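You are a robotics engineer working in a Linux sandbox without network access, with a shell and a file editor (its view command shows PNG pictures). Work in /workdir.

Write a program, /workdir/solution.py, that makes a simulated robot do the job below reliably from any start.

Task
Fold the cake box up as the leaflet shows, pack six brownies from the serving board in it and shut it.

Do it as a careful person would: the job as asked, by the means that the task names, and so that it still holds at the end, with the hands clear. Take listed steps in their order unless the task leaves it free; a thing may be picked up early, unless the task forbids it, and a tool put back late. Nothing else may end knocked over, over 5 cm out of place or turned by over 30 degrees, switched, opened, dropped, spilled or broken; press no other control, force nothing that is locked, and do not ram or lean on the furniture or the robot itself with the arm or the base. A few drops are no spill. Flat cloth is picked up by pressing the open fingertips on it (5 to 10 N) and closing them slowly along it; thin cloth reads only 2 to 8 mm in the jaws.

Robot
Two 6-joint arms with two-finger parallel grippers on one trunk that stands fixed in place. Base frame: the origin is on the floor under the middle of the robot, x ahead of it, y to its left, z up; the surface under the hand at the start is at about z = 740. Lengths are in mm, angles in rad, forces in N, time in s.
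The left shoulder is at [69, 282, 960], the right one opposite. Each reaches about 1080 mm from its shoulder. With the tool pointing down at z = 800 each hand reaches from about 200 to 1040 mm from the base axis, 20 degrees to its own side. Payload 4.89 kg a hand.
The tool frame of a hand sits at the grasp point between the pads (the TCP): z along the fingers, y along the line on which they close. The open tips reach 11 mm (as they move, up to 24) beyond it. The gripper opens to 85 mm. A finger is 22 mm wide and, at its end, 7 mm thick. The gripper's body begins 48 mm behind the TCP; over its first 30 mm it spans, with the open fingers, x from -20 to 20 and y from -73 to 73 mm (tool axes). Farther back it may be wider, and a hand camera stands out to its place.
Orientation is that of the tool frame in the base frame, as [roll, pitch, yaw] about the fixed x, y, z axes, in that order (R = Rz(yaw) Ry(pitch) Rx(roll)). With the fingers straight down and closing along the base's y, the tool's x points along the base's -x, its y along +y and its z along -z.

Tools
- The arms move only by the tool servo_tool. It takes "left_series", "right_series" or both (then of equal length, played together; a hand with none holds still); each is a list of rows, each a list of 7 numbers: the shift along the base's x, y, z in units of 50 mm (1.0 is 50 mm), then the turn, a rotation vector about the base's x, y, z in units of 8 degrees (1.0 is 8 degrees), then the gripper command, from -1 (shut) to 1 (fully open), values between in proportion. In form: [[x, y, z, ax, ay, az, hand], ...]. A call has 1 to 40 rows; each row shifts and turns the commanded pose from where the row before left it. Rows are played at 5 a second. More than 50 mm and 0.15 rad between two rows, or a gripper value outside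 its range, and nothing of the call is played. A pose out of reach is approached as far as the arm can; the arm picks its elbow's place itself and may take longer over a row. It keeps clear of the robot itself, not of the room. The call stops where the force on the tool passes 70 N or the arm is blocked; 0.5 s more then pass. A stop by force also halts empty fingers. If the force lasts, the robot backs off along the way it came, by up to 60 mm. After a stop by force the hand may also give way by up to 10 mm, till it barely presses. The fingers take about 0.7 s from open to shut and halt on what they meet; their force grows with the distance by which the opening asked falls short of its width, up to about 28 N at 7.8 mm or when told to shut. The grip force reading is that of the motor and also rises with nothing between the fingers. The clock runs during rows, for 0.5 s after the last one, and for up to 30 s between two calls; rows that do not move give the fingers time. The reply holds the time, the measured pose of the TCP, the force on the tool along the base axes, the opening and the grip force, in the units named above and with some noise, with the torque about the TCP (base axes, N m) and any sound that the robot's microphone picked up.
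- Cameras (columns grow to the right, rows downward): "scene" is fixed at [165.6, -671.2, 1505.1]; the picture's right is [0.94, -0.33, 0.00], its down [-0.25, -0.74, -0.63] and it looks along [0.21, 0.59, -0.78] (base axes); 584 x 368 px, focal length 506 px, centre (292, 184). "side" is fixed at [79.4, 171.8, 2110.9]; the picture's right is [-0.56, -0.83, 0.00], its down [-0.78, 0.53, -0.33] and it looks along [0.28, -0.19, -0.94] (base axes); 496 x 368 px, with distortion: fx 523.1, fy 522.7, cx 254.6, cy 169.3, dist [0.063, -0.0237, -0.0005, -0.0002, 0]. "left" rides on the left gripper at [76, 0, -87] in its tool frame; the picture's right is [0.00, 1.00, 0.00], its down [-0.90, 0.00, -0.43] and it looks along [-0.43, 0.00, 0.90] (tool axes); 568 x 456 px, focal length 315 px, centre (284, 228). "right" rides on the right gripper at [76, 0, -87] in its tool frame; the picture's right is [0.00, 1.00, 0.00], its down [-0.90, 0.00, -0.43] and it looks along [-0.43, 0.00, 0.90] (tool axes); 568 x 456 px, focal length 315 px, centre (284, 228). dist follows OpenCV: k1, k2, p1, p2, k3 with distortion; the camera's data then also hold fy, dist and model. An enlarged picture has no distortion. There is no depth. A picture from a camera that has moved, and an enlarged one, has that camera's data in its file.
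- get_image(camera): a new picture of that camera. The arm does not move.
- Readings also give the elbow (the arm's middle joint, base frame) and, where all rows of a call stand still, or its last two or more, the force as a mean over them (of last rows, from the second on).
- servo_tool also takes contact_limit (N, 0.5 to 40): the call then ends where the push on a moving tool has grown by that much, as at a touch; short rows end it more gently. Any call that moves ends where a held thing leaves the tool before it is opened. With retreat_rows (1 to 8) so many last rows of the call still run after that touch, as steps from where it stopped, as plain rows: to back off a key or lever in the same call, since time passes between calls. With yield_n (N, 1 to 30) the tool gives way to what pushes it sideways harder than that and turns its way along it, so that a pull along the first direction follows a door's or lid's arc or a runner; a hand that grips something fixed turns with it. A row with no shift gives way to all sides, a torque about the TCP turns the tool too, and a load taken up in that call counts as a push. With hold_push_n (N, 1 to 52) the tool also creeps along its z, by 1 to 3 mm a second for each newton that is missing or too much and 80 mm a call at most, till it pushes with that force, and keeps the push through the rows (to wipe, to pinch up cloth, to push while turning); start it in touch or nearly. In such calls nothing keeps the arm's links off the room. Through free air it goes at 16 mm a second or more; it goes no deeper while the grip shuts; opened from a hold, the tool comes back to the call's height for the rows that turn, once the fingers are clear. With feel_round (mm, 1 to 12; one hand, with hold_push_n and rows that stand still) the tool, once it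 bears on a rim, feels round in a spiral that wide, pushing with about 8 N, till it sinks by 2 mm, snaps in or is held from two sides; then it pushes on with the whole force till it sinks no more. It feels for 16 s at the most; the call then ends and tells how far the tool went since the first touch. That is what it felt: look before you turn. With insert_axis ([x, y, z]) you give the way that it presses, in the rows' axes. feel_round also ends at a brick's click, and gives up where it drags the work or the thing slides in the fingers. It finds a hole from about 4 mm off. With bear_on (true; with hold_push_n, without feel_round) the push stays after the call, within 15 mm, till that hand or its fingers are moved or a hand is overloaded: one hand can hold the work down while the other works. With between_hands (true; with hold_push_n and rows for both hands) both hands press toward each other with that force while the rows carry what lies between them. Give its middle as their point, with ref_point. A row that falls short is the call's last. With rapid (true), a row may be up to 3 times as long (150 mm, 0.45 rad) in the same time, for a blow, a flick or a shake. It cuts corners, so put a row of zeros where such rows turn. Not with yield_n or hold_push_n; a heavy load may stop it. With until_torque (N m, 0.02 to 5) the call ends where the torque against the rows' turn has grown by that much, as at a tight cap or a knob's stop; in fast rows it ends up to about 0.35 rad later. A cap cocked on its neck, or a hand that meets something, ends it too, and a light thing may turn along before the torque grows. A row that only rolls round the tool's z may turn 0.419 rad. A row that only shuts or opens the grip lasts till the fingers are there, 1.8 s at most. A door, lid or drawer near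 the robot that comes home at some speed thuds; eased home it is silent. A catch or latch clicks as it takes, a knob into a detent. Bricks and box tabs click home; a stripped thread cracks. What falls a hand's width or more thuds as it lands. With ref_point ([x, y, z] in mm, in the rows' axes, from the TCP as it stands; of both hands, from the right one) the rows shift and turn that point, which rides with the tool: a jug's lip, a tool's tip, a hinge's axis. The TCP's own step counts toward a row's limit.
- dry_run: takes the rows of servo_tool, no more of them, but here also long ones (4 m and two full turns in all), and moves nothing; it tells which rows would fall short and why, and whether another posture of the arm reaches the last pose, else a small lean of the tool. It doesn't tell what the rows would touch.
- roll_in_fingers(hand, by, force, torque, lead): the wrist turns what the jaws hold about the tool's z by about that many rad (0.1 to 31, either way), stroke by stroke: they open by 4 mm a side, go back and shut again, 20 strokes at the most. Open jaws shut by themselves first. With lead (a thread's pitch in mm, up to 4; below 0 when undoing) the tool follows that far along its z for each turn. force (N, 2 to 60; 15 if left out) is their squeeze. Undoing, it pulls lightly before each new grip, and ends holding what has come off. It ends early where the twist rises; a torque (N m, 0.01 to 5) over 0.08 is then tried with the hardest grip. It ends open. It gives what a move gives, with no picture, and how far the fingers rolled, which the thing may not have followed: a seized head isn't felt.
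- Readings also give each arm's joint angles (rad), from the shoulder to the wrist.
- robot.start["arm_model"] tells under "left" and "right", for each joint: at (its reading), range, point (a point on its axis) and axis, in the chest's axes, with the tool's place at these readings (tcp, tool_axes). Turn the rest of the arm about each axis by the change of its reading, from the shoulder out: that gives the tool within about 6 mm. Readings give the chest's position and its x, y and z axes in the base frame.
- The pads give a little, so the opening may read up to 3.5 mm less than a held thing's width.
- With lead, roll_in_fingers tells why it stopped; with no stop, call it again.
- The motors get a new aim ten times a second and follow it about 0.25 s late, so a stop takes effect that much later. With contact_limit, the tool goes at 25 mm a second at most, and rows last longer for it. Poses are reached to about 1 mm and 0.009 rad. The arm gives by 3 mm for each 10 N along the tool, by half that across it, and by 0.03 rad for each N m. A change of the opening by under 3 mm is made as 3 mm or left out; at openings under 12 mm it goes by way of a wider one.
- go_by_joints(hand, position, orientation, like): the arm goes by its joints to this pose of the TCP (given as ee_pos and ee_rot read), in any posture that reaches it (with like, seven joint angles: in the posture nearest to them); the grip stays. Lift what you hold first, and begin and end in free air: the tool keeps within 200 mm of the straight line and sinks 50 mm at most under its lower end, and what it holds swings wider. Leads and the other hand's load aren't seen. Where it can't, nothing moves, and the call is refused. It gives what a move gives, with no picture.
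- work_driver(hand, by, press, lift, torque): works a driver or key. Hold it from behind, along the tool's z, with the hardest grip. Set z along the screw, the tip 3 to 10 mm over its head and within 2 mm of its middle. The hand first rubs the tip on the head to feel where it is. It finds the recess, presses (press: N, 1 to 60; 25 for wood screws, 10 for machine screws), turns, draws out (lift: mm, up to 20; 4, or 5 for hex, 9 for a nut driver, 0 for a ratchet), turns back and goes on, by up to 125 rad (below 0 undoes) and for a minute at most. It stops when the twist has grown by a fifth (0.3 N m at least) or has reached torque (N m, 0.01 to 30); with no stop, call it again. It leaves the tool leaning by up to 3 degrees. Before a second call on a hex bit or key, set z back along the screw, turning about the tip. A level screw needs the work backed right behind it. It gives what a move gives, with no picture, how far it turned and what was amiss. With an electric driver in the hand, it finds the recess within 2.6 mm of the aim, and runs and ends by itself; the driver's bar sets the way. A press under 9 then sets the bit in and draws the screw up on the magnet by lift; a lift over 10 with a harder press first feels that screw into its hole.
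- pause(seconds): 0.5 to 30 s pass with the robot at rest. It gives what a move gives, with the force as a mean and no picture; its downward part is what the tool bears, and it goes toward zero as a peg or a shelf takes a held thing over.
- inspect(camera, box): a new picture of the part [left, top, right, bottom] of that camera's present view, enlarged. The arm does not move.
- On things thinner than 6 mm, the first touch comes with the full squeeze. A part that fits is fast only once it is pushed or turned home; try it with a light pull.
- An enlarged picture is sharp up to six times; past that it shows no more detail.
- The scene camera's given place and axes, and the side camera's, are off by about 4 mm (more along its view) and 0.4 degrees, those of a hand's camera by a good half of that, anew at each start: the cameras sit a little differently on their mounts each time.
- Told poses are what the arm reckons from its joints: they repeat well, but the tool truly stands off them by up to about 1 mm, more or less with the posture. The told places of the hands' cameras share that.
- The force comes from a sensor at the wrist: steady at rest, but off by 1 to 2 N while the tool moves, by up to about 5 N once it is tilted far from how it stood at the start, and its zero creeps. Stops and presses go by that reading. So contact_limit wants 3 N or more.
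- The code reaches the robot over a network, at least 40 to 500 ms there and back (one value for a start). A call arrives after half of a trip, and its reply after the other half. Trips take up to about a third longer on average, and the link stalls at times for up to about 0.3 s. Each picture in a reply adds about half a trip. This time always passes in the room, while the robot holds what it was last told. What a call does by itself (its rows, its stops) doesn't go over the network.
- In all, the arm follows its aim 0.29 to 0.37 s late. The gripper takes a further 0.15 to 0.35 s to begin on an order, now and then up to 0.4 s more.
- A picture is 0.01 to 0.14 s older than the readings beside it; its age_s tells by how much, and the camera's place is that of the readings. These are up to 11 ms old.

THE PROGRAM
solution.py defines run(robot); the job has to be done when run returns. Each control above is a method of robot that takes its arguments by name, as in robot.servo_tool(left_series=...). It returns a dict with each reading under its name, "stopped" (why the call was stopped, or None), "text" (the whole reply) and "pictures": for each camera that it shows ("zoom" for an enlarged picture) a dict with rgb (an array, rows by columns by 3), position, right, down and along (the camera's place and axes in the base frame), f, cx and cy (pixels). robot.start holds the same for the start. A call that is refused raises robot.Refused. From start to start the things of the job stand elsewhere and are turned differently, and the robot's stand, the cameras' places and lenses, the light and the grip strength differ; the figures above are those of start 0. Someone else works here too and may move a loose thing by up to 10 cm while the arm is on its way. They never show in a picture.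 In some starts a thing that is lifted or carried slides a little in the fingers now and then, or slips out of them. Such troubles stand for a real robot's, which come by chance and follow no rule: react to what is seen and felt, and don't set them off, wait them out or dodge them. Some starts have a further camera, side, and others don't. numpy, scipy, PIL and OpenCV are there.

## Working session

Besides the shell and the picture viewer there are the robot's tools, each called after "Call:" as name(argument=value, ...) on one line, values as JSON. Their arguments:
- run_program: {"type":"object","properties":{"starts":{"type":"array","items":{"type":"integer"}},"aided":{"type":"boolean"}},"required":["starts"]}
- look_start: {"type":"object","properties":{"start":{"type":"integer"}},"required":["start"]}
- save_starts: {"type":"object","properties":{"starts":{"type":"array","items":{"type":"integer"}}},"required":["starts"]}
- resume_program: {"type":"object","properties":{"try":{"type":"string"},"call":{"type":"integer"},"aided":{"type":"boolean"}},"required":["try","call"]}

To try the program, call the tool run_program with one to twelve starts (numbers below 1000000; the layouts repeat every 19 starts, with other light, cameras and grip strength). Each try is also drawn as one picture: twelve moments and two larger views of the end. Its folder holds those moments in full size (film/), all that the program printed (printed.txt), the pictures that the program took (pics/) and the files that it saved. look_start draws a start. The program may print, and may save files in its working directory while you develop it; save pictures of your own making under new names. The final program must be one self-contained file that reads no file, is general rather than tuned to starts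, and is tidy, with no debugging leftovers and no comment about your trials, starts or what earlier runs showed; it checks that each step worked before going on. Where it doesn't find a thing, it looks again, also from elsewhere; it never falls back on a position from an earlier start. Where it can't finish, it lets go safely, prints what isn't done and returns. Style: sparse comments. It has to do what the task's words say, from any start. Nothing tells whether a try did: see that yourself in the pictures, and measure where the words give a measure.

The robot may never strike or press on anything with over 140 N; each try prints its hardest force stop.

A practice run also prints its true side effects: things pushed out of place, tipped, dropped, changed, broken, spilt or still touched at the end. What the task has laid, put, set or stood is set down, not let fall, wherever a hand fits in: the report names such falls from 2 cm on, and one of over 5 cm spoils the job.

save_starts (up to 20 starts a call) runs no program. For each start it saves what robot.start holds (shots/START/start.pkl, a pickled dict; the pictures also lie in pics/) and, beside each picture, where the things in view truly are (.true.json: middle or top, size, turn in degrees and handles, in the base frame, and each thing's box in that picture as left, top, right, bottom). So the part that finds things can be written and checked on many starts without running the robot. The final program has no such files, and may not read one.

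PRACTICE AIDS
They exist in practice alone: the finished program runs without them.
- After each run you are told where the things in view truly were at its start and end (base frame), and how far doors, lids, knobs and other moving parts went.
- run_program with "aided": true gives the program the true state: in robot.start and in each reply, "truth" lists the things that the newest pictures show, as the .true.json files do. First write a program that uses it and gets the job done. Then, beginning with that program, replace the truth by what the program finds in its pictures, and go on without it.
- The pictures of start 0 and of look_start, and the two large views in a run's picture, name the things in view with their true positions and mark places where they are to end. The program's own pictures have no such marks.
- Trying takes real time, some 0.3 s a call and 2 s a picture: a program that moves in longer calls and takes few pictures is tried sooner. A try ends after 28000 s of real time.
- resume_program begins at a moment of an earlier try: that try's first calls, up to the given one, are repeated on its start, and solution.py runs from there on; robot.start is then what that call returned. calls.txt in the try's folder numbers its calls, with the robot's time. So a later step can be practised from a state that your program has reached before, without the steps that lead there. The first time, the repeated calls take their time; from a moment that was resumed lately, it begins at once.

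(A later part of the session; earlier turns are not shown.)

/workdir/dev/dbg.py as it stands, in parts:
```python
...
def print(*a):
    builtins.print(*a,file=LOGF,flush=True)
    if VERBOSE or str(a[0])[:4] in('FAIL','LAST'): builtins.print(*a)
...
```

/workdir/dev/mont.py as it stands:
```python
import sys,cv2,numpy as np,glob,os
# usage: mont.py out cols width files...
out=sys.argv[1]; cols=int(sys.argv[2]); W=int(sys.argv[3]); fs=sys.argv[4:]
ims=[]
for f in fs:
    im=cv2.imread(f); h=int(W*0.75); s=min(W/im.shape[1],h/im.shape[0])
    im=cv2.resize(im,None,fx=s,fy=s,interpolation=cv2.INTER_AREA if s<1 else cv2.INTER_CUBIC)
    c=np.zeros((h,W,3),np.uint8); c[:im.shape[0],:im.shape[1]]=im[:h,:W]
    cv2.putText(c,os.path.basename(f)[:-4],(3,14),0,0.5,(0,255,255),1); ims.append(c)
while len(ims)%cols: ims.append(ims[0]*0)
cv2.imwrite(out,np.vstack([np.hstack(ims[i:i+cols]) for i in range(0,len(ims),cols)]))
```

View /tmp/ends.png

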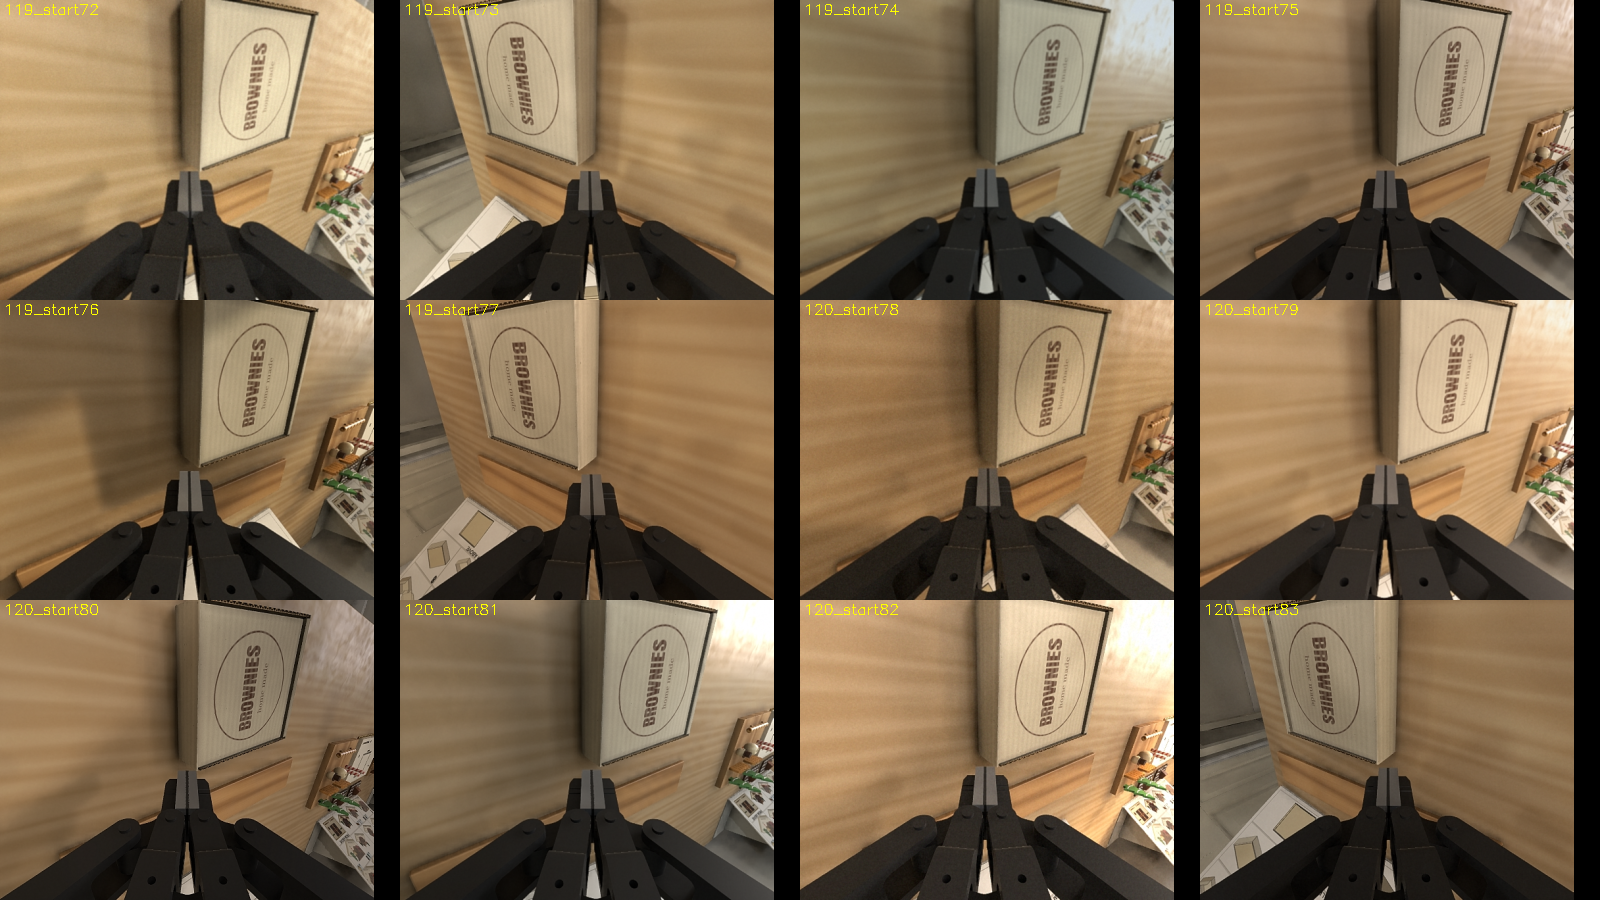

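Call:
run_program(starts=[84,85,86,87,88,89,90])

```text
start 84: the program ran to its end; ended at 979 s after 356 calls; force stops 0; side effects: none; picture: runs/121_start84/film.png
truly, at the start (base frame, mm): cake box middle [618.0, 30.0, 741.0], turned 125.0 degrees; brownie middle [895.0, 16.0, 759.0], turned -133.0 degrees; cake box inside top [616.0, 29.0, 743.0], turned 125.0 degrees; brownie middle [845.0, -36.0, 759.0], turned -140.0 degrees; brownie middle [739.0, -134.0, 759.0], turned -131.0 degrees; brownie middle [639.0, -238.0, 759.0], turned -134.0 degrees; brownie middle [795.0, -88.0, 759.0], turned -135.0 degrees; brownie middle [689.0, -186.0, 759.0], turned -138.0 degrees; cake box right front ear middle [649.0, 174.0, 741.0], turned to 0.0 degrees (shut 90.0, open 0.0); cake box inner wall middle [742.0, 116.0, 741.0], turned to 0.0 degrees (shut 90.0, open 0.0); cake box wall top middle [724.0, 103.0, 741.0], turned to 0.0 degrees (shut 90.0, open 0.0); cake box front wall middle [705.0, 90.0, 741.0], turned to -0.0 degrees (shut 90.0, open 0.0); cake box right side middle [560.0, 113.0, 741.0], turned to 0.0 degrees (shut 90.0, open 0.0); cake box left front ear middle [763.0, 7.0, 741.0], turned to 0.0 degrees (shut 90.0, open 0.0); cake box right back ear middle [473.0, 53.0, 741.0], turned to 0.0 degrees (shut 90.0, open 0.0); cake box left lid wing middle [497.0, -165.0, 741.0], turned to 0.0 degrees (shut 90.0, open 0.0)
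truly, at the end (base frame, mm): cake box middle [686.0, 80.0, 741.0], turned 135.0 degrees; brownie middle [675.0, 133.0, 754.0], turned -134.0 degrees; cake box inside top [685.0, 79.0, 743.0], turned 135.0 degrees; brownie middle [708.0, 100.0, 754.0], turned -134.0 degrees; brownie middle [740.0, 68.0, 754.0], turned -134.0 degrees; brownie middle [632.0, 91.0, 754.0], turned -135.0 degrees; brownie middle [665.0, 58.0, 754.0], turned -135.0 degrees; brownie middle [697.0, 26.0, 754.0], turned -135.0 degrees
truly, parts that move: cake box right front ear turns from 90 (shut) to 0 (open) degrees: 0 at the start, -47 to 157.9 on the way, 89.5 at the end; cake box inner wall turns from 90 (shut) to 0 (open) degrees: 0 at the start, -2.5 to 108.6 on the way, 87.4 at the end; cake box wall top turns from 90 (shut) to 0 (open) degrees: 0 at the start, 0 to 102.2 on the way, 91.6 at the end; cake box front wall turns from 90 (shut) to 0 (open) degrees: -0 at the start, -0.1 to 91 on the way, 89.2 at the end; cake box right side turns from 90 (shut) to 0 (open) degrees: 0 at the start, 0 to 151.4 on the way, 89.1 at the end; cake box left front ear turns from 90 (shut) to 0 (open) degrees: 0 at the start, -25.2 to 155.4 on the way, 89.5 at the end; cake box right back ear turns from 90 (shut) to 0 (open) degrees: 0 at the start, -46.9 to 159.2 on the way, 89.2 at the end; cake box left lid wing turns from 90 (shut) to 0 (open) degrees: 0 at the start, 0 to 172 on the way, 93.2 at the end
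The box is folded, packed with six brownies and shut.

start 85: the program ran to its end; ended at 987 s after 387 calls; force stops 0; side effects: none; picture: runs/121_start85/film.png
truly, at the start (base frame, mm): cake box middle [500.0, 1.0, 741.0], turned 141.0 degrees; brownie middle [531.0, -291.0, 759.0], turned -136.0 degrees; cake box inside top [499.0, 0.0, 743.0], turned 141.0 degrees; brownie middle [692.0, -147.0, 759.0], turned -137.0 degrees; brownie middle [583.0, -240.0, 759.0], turned -140.0 degrees; brownie middle [796.0, -47.0, 759.0], turned -135.0 degrees; brownie middle [744.0, -97.0, 759.0], turned -142.0 degrees; brownie middle [634.0, -190.0, 759.0], turned -133.0 degrees; leaflet middle [807.0, -335.0, 873.0], turned -140.0 degrees; cake box front wall middle [568.0, 84.0, 741.0], turned to -0.0 degrees (shut 90.0, open 0.0); cake box wall top middle [582.0, 101.0, 741.0], turned to 0.0 degrees (shut 90.0, open 0.0); cake box inner wall middle [596.0, 119.0, 741.0], turned to 0.0 degrees (shut 90.0, open 0.0); cake box right front ear middle [490.0, 148.0, 741.0], turned to 0.0 degrees (shut 90.0, open 0.0); cake box left front ear middle [646.0, 21.0, 741.0], turned to 0.0 degrees (shut 90.0, open 0.0); cake box right side middle [422.0, 65.0, 741.0], turned to 0.0 degrees (shut 90.0, open 0.0); cake box left lid wing middle [438.0, -219.0, 741.0], turned to 0.0 degrees (shut 90.0, open 0.0)
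truly, at the end (base frame, mm): cake box middle [663.0, 95.0, 741.0], turned 134.0 degrees; brownie middle [651.0, 150.0, 754.0], turned -136.0 degrees; cake box inside top [661.0, 94.0, 743.0], turned 134.0 degrees; brownie middle [683.0, 113.0, 754.0], turned -136.0 degrees; brownie middle [716.0, 81.0, 754.0], turned -136.0 degrees; brownie middle [607.0, 105.0, 754.0], turned -136.0 degrees; brownie middle [639.0, 73.0, 754.0], turned -136.0 degrees; brownie middle [673.0, 39.0, 754.0], turned -136.0 degrees; leaflet middle [807.0, -335.0, 873.0], turned -140.0 degrees; serving board middle [665.0, -170.0, 744.0], turned -138.0 degrees
truly, parts that move: cake box front wall turns from 90 (shut) to 0 (open) degrees: -0 at the start, -0.1 to 90.8 on the way, 89.2 at the end; cake box wall top turns from 90 (shut) to 0 (open) degrees: 0 at the start, 0 to 105.1 on the way, 91.6 at the end; cake box inner wall turns from 90 (shut) to 0 (open) degrees: 0 at the start, -2.2 to 110.1 on the way, 87.3 at the end; cake box right front ear turns from 90 (shut) to 0 (open) degrees: 0 at the start, -47.2 to 160.3 on the way, 89.5 at the end; cake box left front ear turns from 90 (shut) to 0 (open) degrees: 0 at the start, -32.4 to 154.1 on the way, 89.5 at the end; cake box right side turns from 90 (shut) to 0 (open) degrees: 0 at the start, 0 to 151.5 on the way, 89.1 at the end; cake box left lid wing turns from 90 (shut) to 0 (open) degrees: 0 at the start, 0 to 172 on the way, 92.7 at the end; cake box left back ear turns from 90 (shut) to 0 (open) degrees: 0 at the start, -32.3 to 154.8 on the way, 89.2 at the end
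The box is folded, packed with six brownies and shut.

start 86: the program ran to its end; ended at 969 s after 354 calls; force stops 0; side effects: none; picture: runs/121_start86/film.png
truly, at the start (base frame, mm): cake box middle [617.0, 173.0, 742.0], turned -67.0 degrees; brownie middle [739.0, 25.0, 759.0], turned 43.0 degrees; cake box inside top [619.0, 174.0, 743.0], turned -67.0 degrees; brownie middle [788.0, 77.0, 759.0], turned 47.0 degrees; brownie middle [690.0, -28.0, 759.0], turned 50.0 degrees; brownie middle [635.0, -75.0, 759.0], turned 46.0 degrees; brownie middle [536.0, -180.0, 759.0], turned 48.0 degrees; brownie middle [586.0, -127.0, 759.0], turned 41.0 degrees; leaflet middle [760.0, -198.0, 873.0], turned -136.0 degrees; cake box left back ear middle [675.0, 307.0, 742.0], turned to 0.0 degrees (shut 90.0, open 0.0); cake box left lid wing middle [775.0, 339.0, 741.0], turned to 0.0 degrees (shut 90.0, open 0.0); cake box back wall middle [715.0, 214.0, 742.0], turned to -0.1 degrees (shut 90.0, open 0.0); cake box left side middle [578.0, 266.0, 742.0], turned to -0.0 degrees (shut 90.0, open 0.0); cake box lid middle [808.0, 254.0, 741.0], turned to 0.1 degrees (shut 90.0, open 0.0); serving board middle [661.0, -50.0, 744.0], turned 45.0 degrees; cake box right back ear middle [754.0, 121.0, 742.0], turned to 0.0 degrees (shut 90.0, open 0.0)
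truly, at the end (base frame, mm): cake box middle [526.0, 88.0, 741.0], turned -47.0 degrees; brownie middle [474.0, 103.0, 754.0], turned 43.0 degrees; cake box inside top [527.0, 89.0, 743.0], turned -47.0 degrees; brownie middle [505.0, 69.0, 754.0], turned 43.0 degrees; brownie middle [536.0, 36.0, 754.0], turned 43.0 degrees; brownie middle [517.0, 143.0, 754.0], turned 43.0 degrees; brownie middle [548.0, 110.0, 754.0], turned 43.0 degrees; brownie middle [579.0, 76.0, 754.0], turned 43.0 degrees; cake box left back ear middle [547.0, 188.0, 761.0], turned to 89.2 degrees (shut 90.0, open 0.0); cake box left lid wing middle [477.0, 147.0, 764.0], turned to 93.1 degrees (shut 90.0, open 0.0); cake box left side middle [470.0, 147.0, 761.0], turned to 89.4 degrees (shut 90.0, open 0.0); leaflet middle [760.0, -198.0, 873.0], turned -136.0 degrees; cake box back wall middle [590.0, 147.0, 761.0], turned to 86.8 degrees (shut 90.0, open 0.0); cake box lid middle [531.0, 92.0, 779.0], turned to 94.1 degrees (shut 90.0, open 0.0); cake box right front ear middle [504.0, -11.0, 761.0], turned to 89.5 degrees (shut 90.0, open 0.0)
truly, parts that move: cake box left back ear turns from 90 (shut) to 0 (open) degrees: 0 at the start, -57.9 to 156.2 on the way, 89.2 at the end; cake box left lid wing turns from 90 (shut) to 0 (open) degrees: 0 at the start, 0 to 172 on the way, 93.1 at the end; cake box back wall turns from 90 (shut) to 0 (open) degrees: -0.1 at the start, -0.4 to 90.6 on the way, 86.8 at the end; cake box left side turns from 90 (shut) to 0 (open) degrees: -0 at the start, -0 to 154.4 on the way, 89.4 at the end; cake box lid turns from 90 (shut) to 0 (open) degrees: 0.1 at the start, -0.6 to 94.1 on the way, 94.1 at the end; cake box right back ear turns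 from 90 (shut) to 0 (open) degrees: 0 at the start, -58.1 to 157.5 on the way, 89.2 at the end; cake box right front ear turns from 90 (shut) to 0 (open) degrees: -0 at the start, -58.1 to 154.5 on the way, 89.5 at the end; cake box right side turns from 90 (shut) to 0 (open) degrees: -0 at the start, -0 to 154.5 on the way, 89.4 at the end
The box is folded, packed with six brownies and shut.

start 87: the program ran to its end; ended at 871 s after 357 calls; force stops 0; side effects: none; picture: runs/121_start87/film.png
truly, at the start (base frame, mm): cake box middle [423.0, -108.0, 741.0], turned -147.0 degrees; brownie middle [634.0, 180.0, 759.0], turned -83.0 degrees; cake box inside top [424.0, -109.0, 743.0], turned -147.0 degrees; brownie middle [664.0, -178.0, 759.0], turned -84.0 degrees; brownie middle [648.0, -35.0, 759.0], turned -81.0 degrees; brownie middle [649.0, 37.0, 759.0], turned -85.0 degrees; brownie middle [656.0, -107.0, 759.0], turned -88.0 degrees; brownie middle [642.0, 109.0, 759.0], turned -90.0 degrees; cake box left lid wing middle [615.0, -233.0, 741.0], turned to 0.0 degrees (shut 90.0, open 0.0); cake box lid middle [537.0, -281.0, 741.0], turned to 0.0 degrees (shut 90.0, open 0.0); cake box left back ear middle [565.0, -140.0, 741.0], turned to 0.0 degrees (shut 90.0, open 0.0); cake box back wall middle [481.0, -197.0, 741.0], turned to -0.0 degrees (shut 90.0, open 0.0); snowman head middle [653.0, 413.0, 767.0], turned -90.0 degrees; fir tree middle [749.0, 438.0, 790.0], turned -90.0 degrees; cake box lid flap middle [590.0, -361.0, 741.0], turned to 0.0 degrees (shut 90.0, open 0.0); cake box right lid wing middle [462.0, -334.0, 741.0], turned to 0.0 degrees (shut 90.0, open 0.0)
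truly, at the end (base frame, mm): cake box middle [457.0, -1.0, 741.0], turned -175.0 degrees; brownie middle [409.0, 24.0, 754.0], turned -85.0 degrees; cake box inside top [457.0, -3.0, 743.0], turned -175.0 degrees; brownie middle [454.0, 29.0, 754.0], turned -85.0 degrees; brownie middle [500.0, 33.0, 754.0], turned -85.0 degrees; brownie middle [413.0, -36.0, 754.0], turned -85.0 degrees; brownie middle [460.0, -33.0, 754.0], turned -85.0 degrees; brownie middle [506.0, -29.0, 754.0], turned -85.0 degrees; snowman head middle [653.0, 413.0, 767.0], turned -90.0 degrees; wafer roll middle [595.0, 485.0, 762.0], turned 0.0 degrees; snowman body middle [653.0, 463.0, 766.0], turned -90.0 degrees; cake box wall top middle [450.0, 82.0, 780.0], turned to 91.4 degrees (shut 90.0, open 0.0); candy stick middle [653.0, 511.0, 776.0], turned -90.0 degrees; cake box back wall middle [465.0, -89.0, 761.0], turned to 86.8 degrees (shut 90.0, open 0.0); cake box front wall middle [449.0, 85.0, 761.0], turned to 89.2 degrees (shut 90.0, open 0.0); cake box right back ear middle [405.0, -90.0, 761.0], turned to 89.2 degrees (shut 90.0, open 0.0)
truly, parts that move: cake box left lid wing turns from 90 (shut) to 0 (open) degrees: 0 at the start, 0 to 172 on the way, 92.2 at the end; cake box lid turns from 90 (shut) to 0 (open) degrees: 0 at the start, -1 to 93.8 on the way, 93.8 at the end; cake box left back ear turns from 90 (shut) to 0 (open) degrees: 0 at the start, -31.3 to 158.3 on the way, 89.2 at the end; cake box back wall turns from 90 (shut) to 0 (open) degrees: -0 at the start, -0.2 to 90.6 on the way, 86.8 at the end; cake box lid flap turns from 90 (shut) to 0 (open) degrees: 0 at the start, 0 to 101.3 on the way, 85.5 at the end; cake box right lid wing turns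 from 90 (shut) to 0 (open) degrees: 0 at the start, 0 to 172 on the way, 92.4 at the end; cake box right back ear turns from 90 (shut) to 0 (open) degrees: 0 at the start, -28.8 to 152.9 on the way, 89.2 at the end; cake box left side turns from 90 (shut) to 0 (open) degrees: 0 at the start, 0 to 147.5 on the way, 89.1 at the end
The box is folded, packed with six brownies and shut.

start 88: the program ran to its end; ended at 1077 s after 391 calls; force stops 0; side effects: none; picture: runs/121_start88/film.png
truly, at the start (base frame, mm): cake box middle [529.0, -12.0, 741.0], turned 113.0 degrees; brownie middle [822.0, 1.0, 759.0], turned -129.0 degrees; cake box inside top [528.0, -12.0, 743.0], turned 113.0 degrees; brownie middle [677.0, -159.0, 759.0], turned -127.0 degrees; brownie middle [776.0, -54.0, 759.0], turned -136.0 degrees; brownie middle [730.0, -110.0, 759.0], turned -131.0 degrees; brownie middle [585.0, -270.0, 759.0], turned -130.0 degrees; brownie middle [631.0, -215.0, 759.0], turned -134.0 degrees; leaflet middle [798.0, -289.0, 873.0], turned -138.0 degrees; cake box right front ear middle [589.0, 123.0, 741.0], turned to 0.0 degrees (shut 90.0, open 0.0); cake box right side middle [490.0, 82.0, 741.0], turned to 0.0 degrees (shut 90.0, open 0.0); cake box front wall middle [627.0, 29.0, 741.0], turned to -0.0 degrees (shut 90.0, open 0.0); cake box wall top middle [648.0, 38.0, 741.0], turned to 0.0 degrees (shut 90.0, open 0.0); cake box inner wall middle [669.0, 47.0, 741.0], turned to 0.0 degrees (shut 90.0, open 0.0); cake box right back ear middle [393.0, 40.0, 741.0], turned to 0.0 degrees (shut 90.0, open 0.0); serving board middle [705.0, -136.0, 744.0], turned -132.0 degrees
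truly, at the end (base frame, mm): cake box middle [649.0, 95.0, 741.0], turned 140.0 degrees; brownie middle [632.0, 146.0, 754.0], turned -130.0 degrees; cake box inside top [648.0, 94.0, 743.0], turned 140.0 degrees; brownie middle [667.0, 116.0, 754.0], turned -130.0 degrees; brownie middle [702.0, 86.0, 754.0], turned -130.0 degrees; brownie middle [592.0, 99.0, 754.0], turned -130.0 degrees; brownie middle [628.0, 68.0, 754.0], turned -130.0 degrees; brownie middle [664.0, 41.0, 754.0], turned -130.0 degrees; leaflet middle [798.0, -289.0, 873.0], turned -138.0 degrees
truly, parts that move: cake box right front ear turns from 90 (shut) to 0 (open) degrees: 0 at the start, -61.6 to 155.6 on the way, 89.5 at the end; cake box right side turns from 90 (shut) to 0 (open) degrees: 0 at the start, 0 to 155.5 on the way, 89.8 at the end; cake box front wall turns from 90 (shut) to 0 (open) degrees: -0 at the start, -0 to 90.9 on the way, 89.2 at the end; cake box wall top turns from 90 (shut) to 0 (open) degrees: 0 at the start, 0 to 108.5 on the way, 84.8 at the end; cake box inner wall turns from 90 (shut) to 0 (open) degrees: 0 at the start, -2.4 to 110.4 on the way, 94.2 at the end; cake box right back ear turns from 90 (shut) to 0 (open) degrees: 0 at the start, -61.6 to 160.3 on the way, 89.3 at the end; cake box left back ear turns from 90 (shut) to 0 (open) degrees: 0 at the start, -27.2 to 154.5 on the way, 89.4 at the end; cake box left side turns from 90 (shut) to 0 (open) degrees: 0 at the start, 0 to 146.1 on the way, 89.2 at the end
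The box is folded, packed with six brownies and shut.

start 89: the program ran to its end; ended at 921 s after 353 calls; force stops 0; side effects: none; picture: runs/121_start89/film.png
truly, at the start (base frame, mm): cake box middle [742.0, 198.0, 741.0], turned 135.0 degrees; brownie middle [747.0, -111.0, 759.0], turned -129.0 degrees; cake box inside top [741.0, 197.0, 743.0], turned 135.0 degrees; brownie middle [981.0, 162.0, 759.0], turned -128.0 degrees; brownie middle [838.0, 1.0, 759.0], turned -126.0 degrees; brownie middle [935.0, 107.0, 759.0], turned -135.0 degrees; brownie middle [890.0, 51.0, 759.0], turned -130.0 degrees; brownie middle [792.0, -55.0, 759.0], turned -133.0 degrees; cake box right back ear middle [596.0, 194.0, 741.0], turned to 0.0 degrees (shut 90.0, open 0.0); cake box right side middle [671.0, 269.0, 741.0], turned to 0.0 degrees (shut 90.0, open 0.0); cake box lid flap middle [528.0, -17.0, 741.0], turned to 0.0 degrees (shut 90.0, open 0.0); cake box left lid wing middle [659.0, -16.0, 741.0], turned to 0.0 degrees (shut 90.0, open 0.0); cake box right lid wing middle [529.0, 114.0, 741.0], turned to 0.0 degrees (shut 90.0, open 0.0); cake box right front ear middle [747.0, 345.0, 741.0], turned to 0.0 degrees (shut 90.0, open 0.0); cake box lid middle [596.0, 51.0, 741.0], turned to 0.0 degrees (shut 90.0, open 0.0); cake box back wall middle [667.0, 122.0, 741.0], turned to -0.0 degrees (shut 90.0, open 0.0)
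truly, at the end (base frame, mm): cake box middle [726.0, 166.0, 741.0], turned 141.0 degrees; brownie middle [708.0, 217.0, 754.0], turned -129.0 degrees; cake box inside top [725.0, 165.0, 743.0], turned 141.0 degrees; brownie middle [745.0, 187.0, 754.0], turned -129.0 degrees; brownie middle [779.0, 158.0, 754.0], turned -129.0 degrees; brownie middle [668.0, 169.0, 754.0], turned -129.0 degrees; brownie middle [706.0, 141.0, 754.0], turned -129.0 degrees; brownie middle [742.0, 112.0, 754.0], turned -129.0 degrees
truly, parts that move: cake box right back ear turns from 90 (shut) to 0 (open) degrees: 0 at the start, -28.4 to 157.3 on the way, 89.5 at the end; cake box right side turns from 90 (shut) to 0 (open) degrees: 0 at the start, 0 to 146.8 on the way, 89.1 at the end; cake box lid flap turns from 90 (shut) to 0 (open) degrees: 0 at the start, 0 to 107.6 on the way, 85.5 at the end; cake box left lid wing turns from 90 (shut) to 0 (open) degrees: 0 at the start, 0 to 172 on the way, 92.6 at the end; cake box right lid wing turns from 90 (shut) to 0 (open) degrees: 0 at the start, 0 to 172 on the way, 92.4 at the end; cake box right front ear turns from 90 (shut) to 0 (open) degrees: 0 at the start, -28.5 to 155.9 on the way, 89.5 at the end; cake box lid turns from 90 (shut) to 0 (open) degrees: 0 at the start, -0.6 to 93.8 on the way, 93.8 at the end; cake box back wall turns from 90 (shut) to 0 (open) degrees: -0 at the start, -0.1 to 90.6 on the way, 86.8 at the end
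The box is folded, packed with six brownies and shut.

start 90: the program ran to its end; ended at 928 s after 365 calls; force stops 0; side effects: none; picture: runs/121_start90/film.png
truly, at the start (base frame, mm): cake box middle [582.0, -19.0, 741.0], turned 129.0 degrees; brownie middle [696.0, -143.0, 759.0], turned -135.0 degrees; cake box inside top [581.0, -20.0, 743.0], turned 129.0 degrees; brownie middle [589.0, -240.0, 759.0], turned -138.0 degrees; brownie middle [796.0, -40.0, 759.0], turned -133.0 degrees; brownie middle [640.0, -189.0, 759.0], turned -131.0 degrees; brownie middle [746.0, -92.0, 759.0], turned -140.0 degrees; brownie middle [539.0, -292.0, 759.0], turned -134.0 degrees; cake box front wall middle [665.0, 49.0, 741.0], turned to -0.0 degrees (shut 90.0, open 0.0); cake box wall top middle [682.0, 63.0, 741.0], turned to 0.0 degrees (shut 90.0, open 0.0); cake box inner wall middle [700.0, 77.0, 741.0], turned to 0.0 degrees (shut 90.0, open 0.0); cake box right front ear middle [602.0, 127.0, 741.0], turned to 0.0 degrees (shut 90.0, open 0.0); cake box right side middle [518.0, 60.0, 741.0], turned to 0.0 degrees (shut 90.0, open 0.0); cake box left front ear middle [729.0, -29.0, 741.0], turned to 0.0 degrees (shut 90.0, open 0.0); cake box left side middle [646.0, -97.0, 741.0], turned to 0.0 degrees (shut 90.0, open 0.0); cake box back wall middle [500.0, -86.0, 741.0], turned to -0.0 degrees (shut 90.0, open 0.0)
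truly, at the end (base frame, mm): cake box middle [659.0, 97.0, 741.0], turned 135.0 degrees; brownie middle [647.0, 149.0, 754.0], turned -135.0 degrees; cake box inside top [658.0, 96.0, 743.0], turned 135.0 degrees; brownie middle [679.0, 117.0, 754.0], turned -135.0 degrees; brownie middle [713.0, 85.0, 754.0], turned -134.0 degrees; brownie middle [604.0, 106.0, 754.0], turned -134.0 degrees; brownie middle [637.0, 75.0, 754.0], turned -135.0 degrees; brownie middle [669.0, 42.0, 754.0], turned -135.0 degrees; serving board middle [669.0, -168.0, 744.0], turned -137.0 degrees
truly, parts that move: cake box front wall turns from 90 (shut) to 0 (open) degrees: -0 at the start, -0.1 to 91.5 on the way, 89.2 at the end; cake box wall top turns from 90 (shut) to 0 (open) degrees: 0 at the start, 0 to 107.6 on the way, 92.1 at the end; cake box inner wall turns from 90 (shut) to 0 (open) degrees: 0 at the start, -2.3 to 110.1 on the way, 86.9 at the end; cake box right front ear turns from 90 (shut) to 0 (open) degrees: 0 at the start, -46.2 to 162 on the way, 89.5 at the end; cake box right side turns from 90 (shut) to 0 (open) degrees: 0 at the start, 0 to 151.1 on the way, 89.2 at the end; cake box left front ear turns from 90 (shut) to 0 (open) degrees: 0 at the start, -27.8 to 152.9 on the way, 89.5 at the end; cake box left side turns from 90 (shut) to 0 (open) degrees: 0 at the start, 0 to 146.3 on the way, 89.2 at the end; cake box back wall turns from 90 (shut) to 0 (open) degrees: -0 at the start, -0.1 to 90.6 on the way, 86.8 at the end
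The box is folded, packed with six brownies and shut.
```

```bash
cd /workdir; rm -f /tmp/ends/*; for d in runs/121_start*; do f=$(ls $d/pics/*.png | tail -1); cp $f /tmp/ends/$(basename $d).png; done; python dev/mont.py /tmp/ends.png 4 400 /tmp/ends/*.png; sed -n '1,6p;200,206p' runs/121_start88/calls.txt | cut -c1-220; for d in runs/119_start* runs/120_start* runs/121_start*; do echo "$d calls=$(wc -l < $d/calls.txt) left=$(grep -c 'left the tool' $d/calls.txt) thud=$(grep -ci thud $d/calls.txt) pause=$(grep -c pause $d/calls.txt) same=$(cmp -s $d/solution.py solution.py && echo y)"; done; ls /workdir /workdir/dev | head -150 | tr '\n' ' '
```

```text
1 2.3 s servo_tool
2 5.9 s servo_tool
3 6.2 s get_image
4 6.7 s get_image
5 7.1 s get_image
6 11.9 s servo_tool
200 611.7 s pause
201 615.6 s servo_tool
202 618.6 s servo_tool
203 621.0 s servo_tool
204 625.5 s servo_tool
205 627.5 s servo_tool
206 629.4 s servo_tool
runs/119_start72 calls=377 left=0 thud=0 pause=20 same=y
runs/119_start73 calls=371 left=0 thud=0 pause=21 same=y
runs/119_start74 calls=356 left=0 thud=0 pause=21 same=y
runs/119_start75 calls=354 left=0 thud=0 pause=20 same=y
runs/119_start76 calls=353 left=0 thud=0 pause=20 same=y
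runs/119_start77 calls=371 left=0 thud=0 pause=21 same=y
runs/120_start78 calls=355 left=0 thud=0 pause=20 same=y
runs/120_start79 calls=374 left=0 thud=0 pause=22 same=y
runs/120_start80 calls=381 left=0 thud=0 pause=21 same=y
runs/120_start81 calls=354 left=0 thud=0 pause=20 same=y
runs/120_start82 calls=373 left=0 thud=0 pause=22 same=y
runs/120_start83 calls=354 left=0 thud=0 pause=20 same=y
runs/121_start84 calls=356 left=0 thud=0 pause=21 same=y
runs/121_start85 calls=387 left=0 thud=0 pause=20 same=y
runs/121_start86 calls=354 left=0 thud=0 pause=20 same=y
runs/121_start87 calls=357 left=0 thud=0 pause=20 same=y
runs/121_start88 calls=391 left=0 thud=0 pause=22 same=y
runs/121_start89 calls=353 left=0 thud=0 pause=20 same=y
runs/121_start90 calls=365 left=0 thud=0 pause=20 same=y
/workdir: NOTES.md dev pics runs shots solution.py start0  /workdir/dev: cols.py dbg.py e1.py e10.py e11.py e12.py e13.py e14.py e15.py e16.py e17.py e18.py e19.py e2.py e3.py e4.py e5.py e6.py e7.py e8.py e9.py geo.py kin.py km.py km2.py ld.py lib0.py lib1.py lib2.py m3.py m4.py m5.py mk.py mk.sh mock.py mock2.py mont.py p1.py p1_064.py p1_091.py p1_097.py p1_109.py p2.py p2_064.py p2_075.py p2_084.py p2_091.py p2_097.py p2_109.py p2_old.py rect.py smoke.py sol_119.py t1.py t2.py t3.py t4.py t5.py t6.py t7.py t_66.py t_66b.py t_ear.py t_h.py t_low.py t_reg.py t_rim.py t_st.py t_sv.py t_sv2.py t_sv3.py t_sv4.py t_v.py t_wood.py t_wood2.py t_wood3.py t_wood4.py tb.py tb2.py top.py tv.py x_a.py x_creep.py x_exp.py x_pk.py x_regain.py x_roll.py x_shut.py x_tr.py x_v.py 
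```

View /tmp/ends.png

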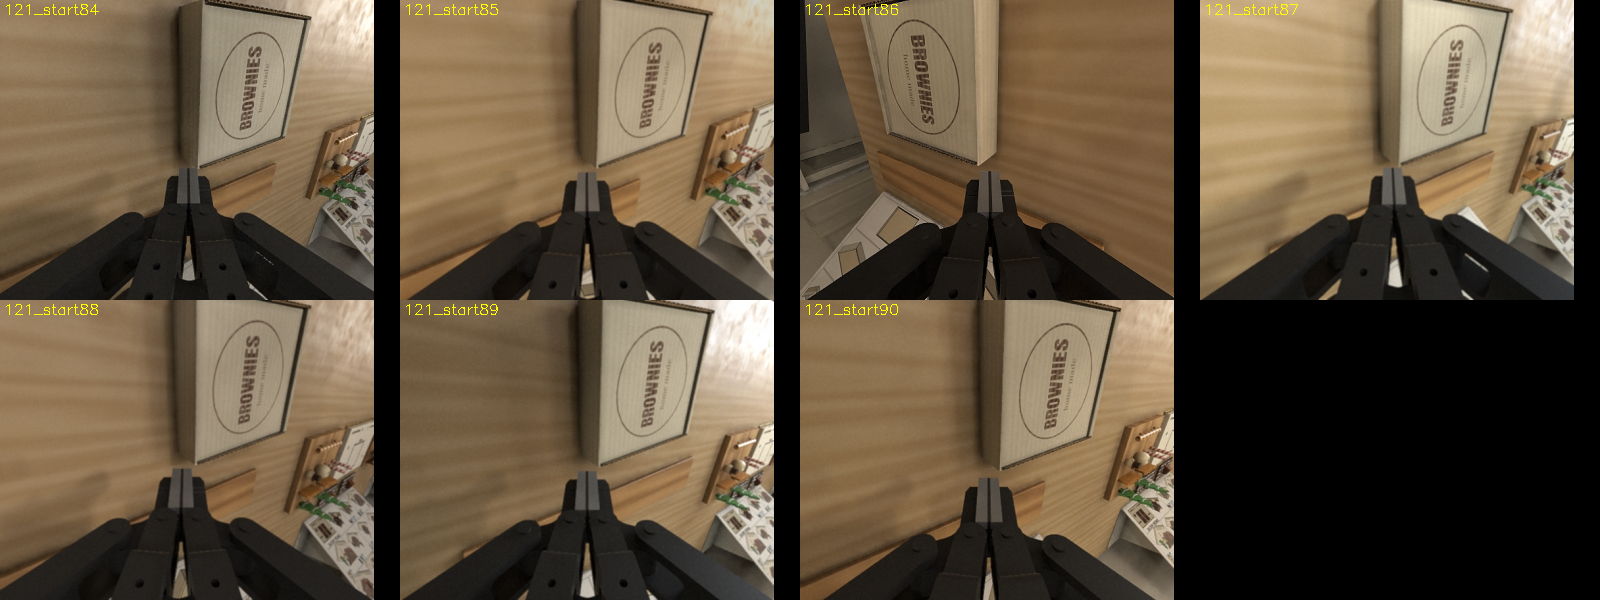

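View /workdir/runs/121_start88/film.png

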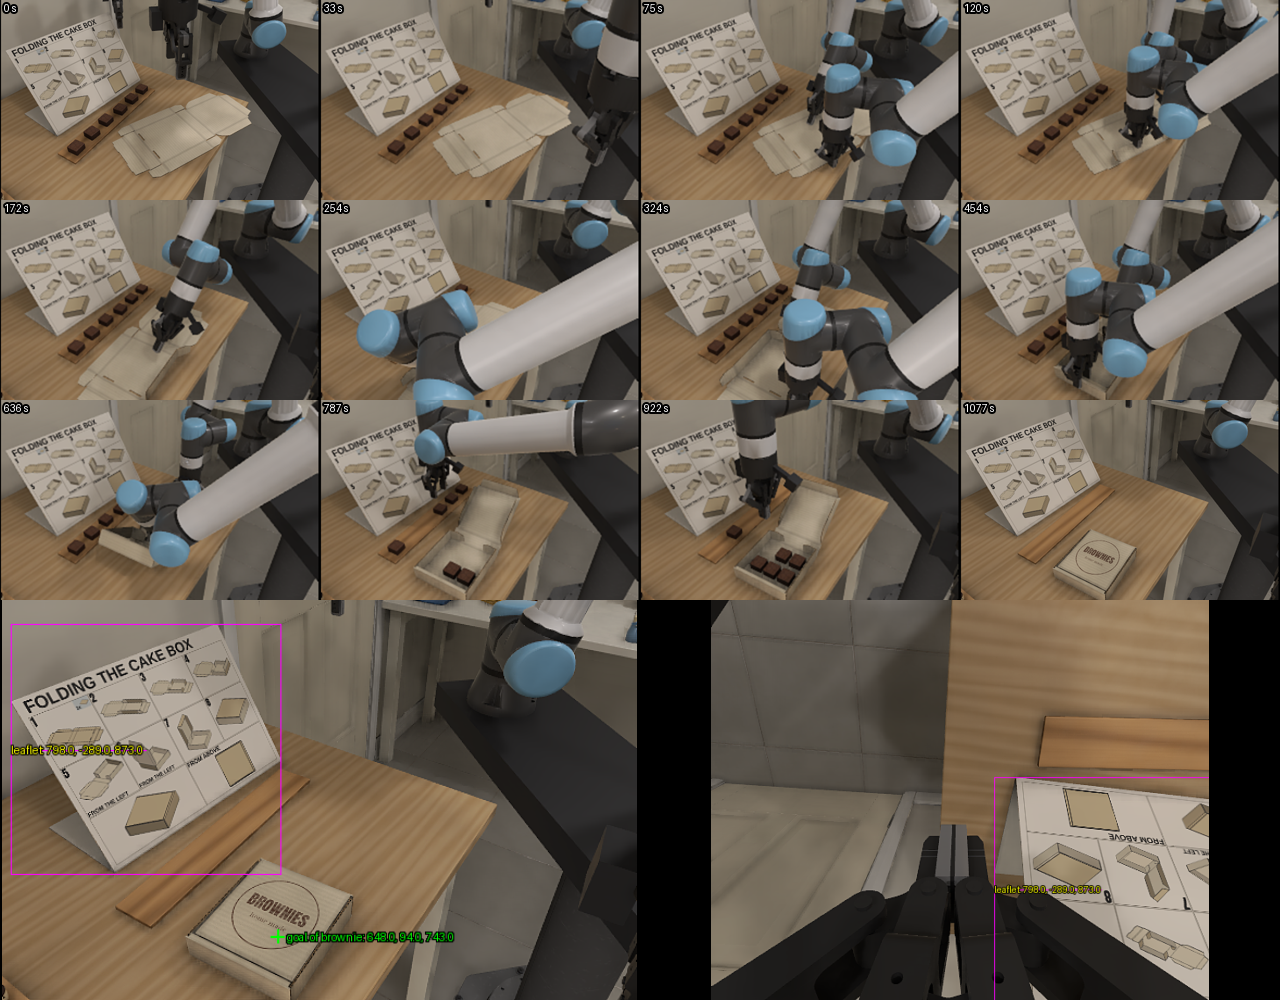

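```bash
cd /workdir; python - <<'E'
import glob,difflib
def seq(d):
    return [l.split() for l in open(d+'/calls.txt')]
code={'servo_tool':'s','get_image':'I','pause':'p'}
ref=''.join(code[r[3]] for r in seq('runs/121_start89'))
for d in sorted(glob.glob('runs/119_*')+glob.glob('runs/12[01]_*')):
    s=seq(d); t=''.join(code[r[3]] for r in s)
    ops=[(o,s[min(j1,len(s)-1)][1],j1,t[j1:j2]) for o,i1,i2,j1,j2 in difflib.SequenceMatcher(None,ref,t,autojunk=False).get_opcodes() if o!='equal' and (j2-j1)-(i2-i1)>3]
    print(d,len(t),[(a,j,x) for _,a,j,x in ops])
E
```

```text
runs/119_start72 377 [('333.6', 123, 'ssssssssssssssssssssssss')]
runs/119_start73 371 [('817.5', 314, 'IsssIssspsIssssIss')]
runs/119_start74 356 []
runs/119_start75 354 []
runs/119_start76 353 []
runs/119_start77 371 [('776.4', 314, 'IsssIssspsIssssIss')]
runs/120_start78 355 []
runs/120_start79 374 [('755.1', 297, 'ssIsssIssspsIssssI')]
runs/120_start80 381 [('339.4', 123, 'sssssssIs'), ('818.4', 305, 'sIsssIssspsIssssIss')]
runs/120_start81 354 []
runs/120_start82 373 [('49.1', 25, 'ssIssspssp'), ('348.2', 133, 'ssssssssss')]
runs/120_start83 354 []
runs/121_start84 356 []
runs/121_start85 387 [('705.9', 257, 'IsIIsI'), ('819.9', 315, 'sIssIsssIsss'), ('861.5', 335, 'ssssssIIsIs')]
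runs/121_start86 354 []
runs/121_start87 357 [('29.6', 15, 'sIsI')]
runs/121_start88 391 [('886.5', 316, 'IsssIssspsIssssIssIsssIssspsIssssIss')]
runs/121_start89 353 []
runs/121_start90 365 [('723.2', 274, 'sIssIsssIsss')]
```

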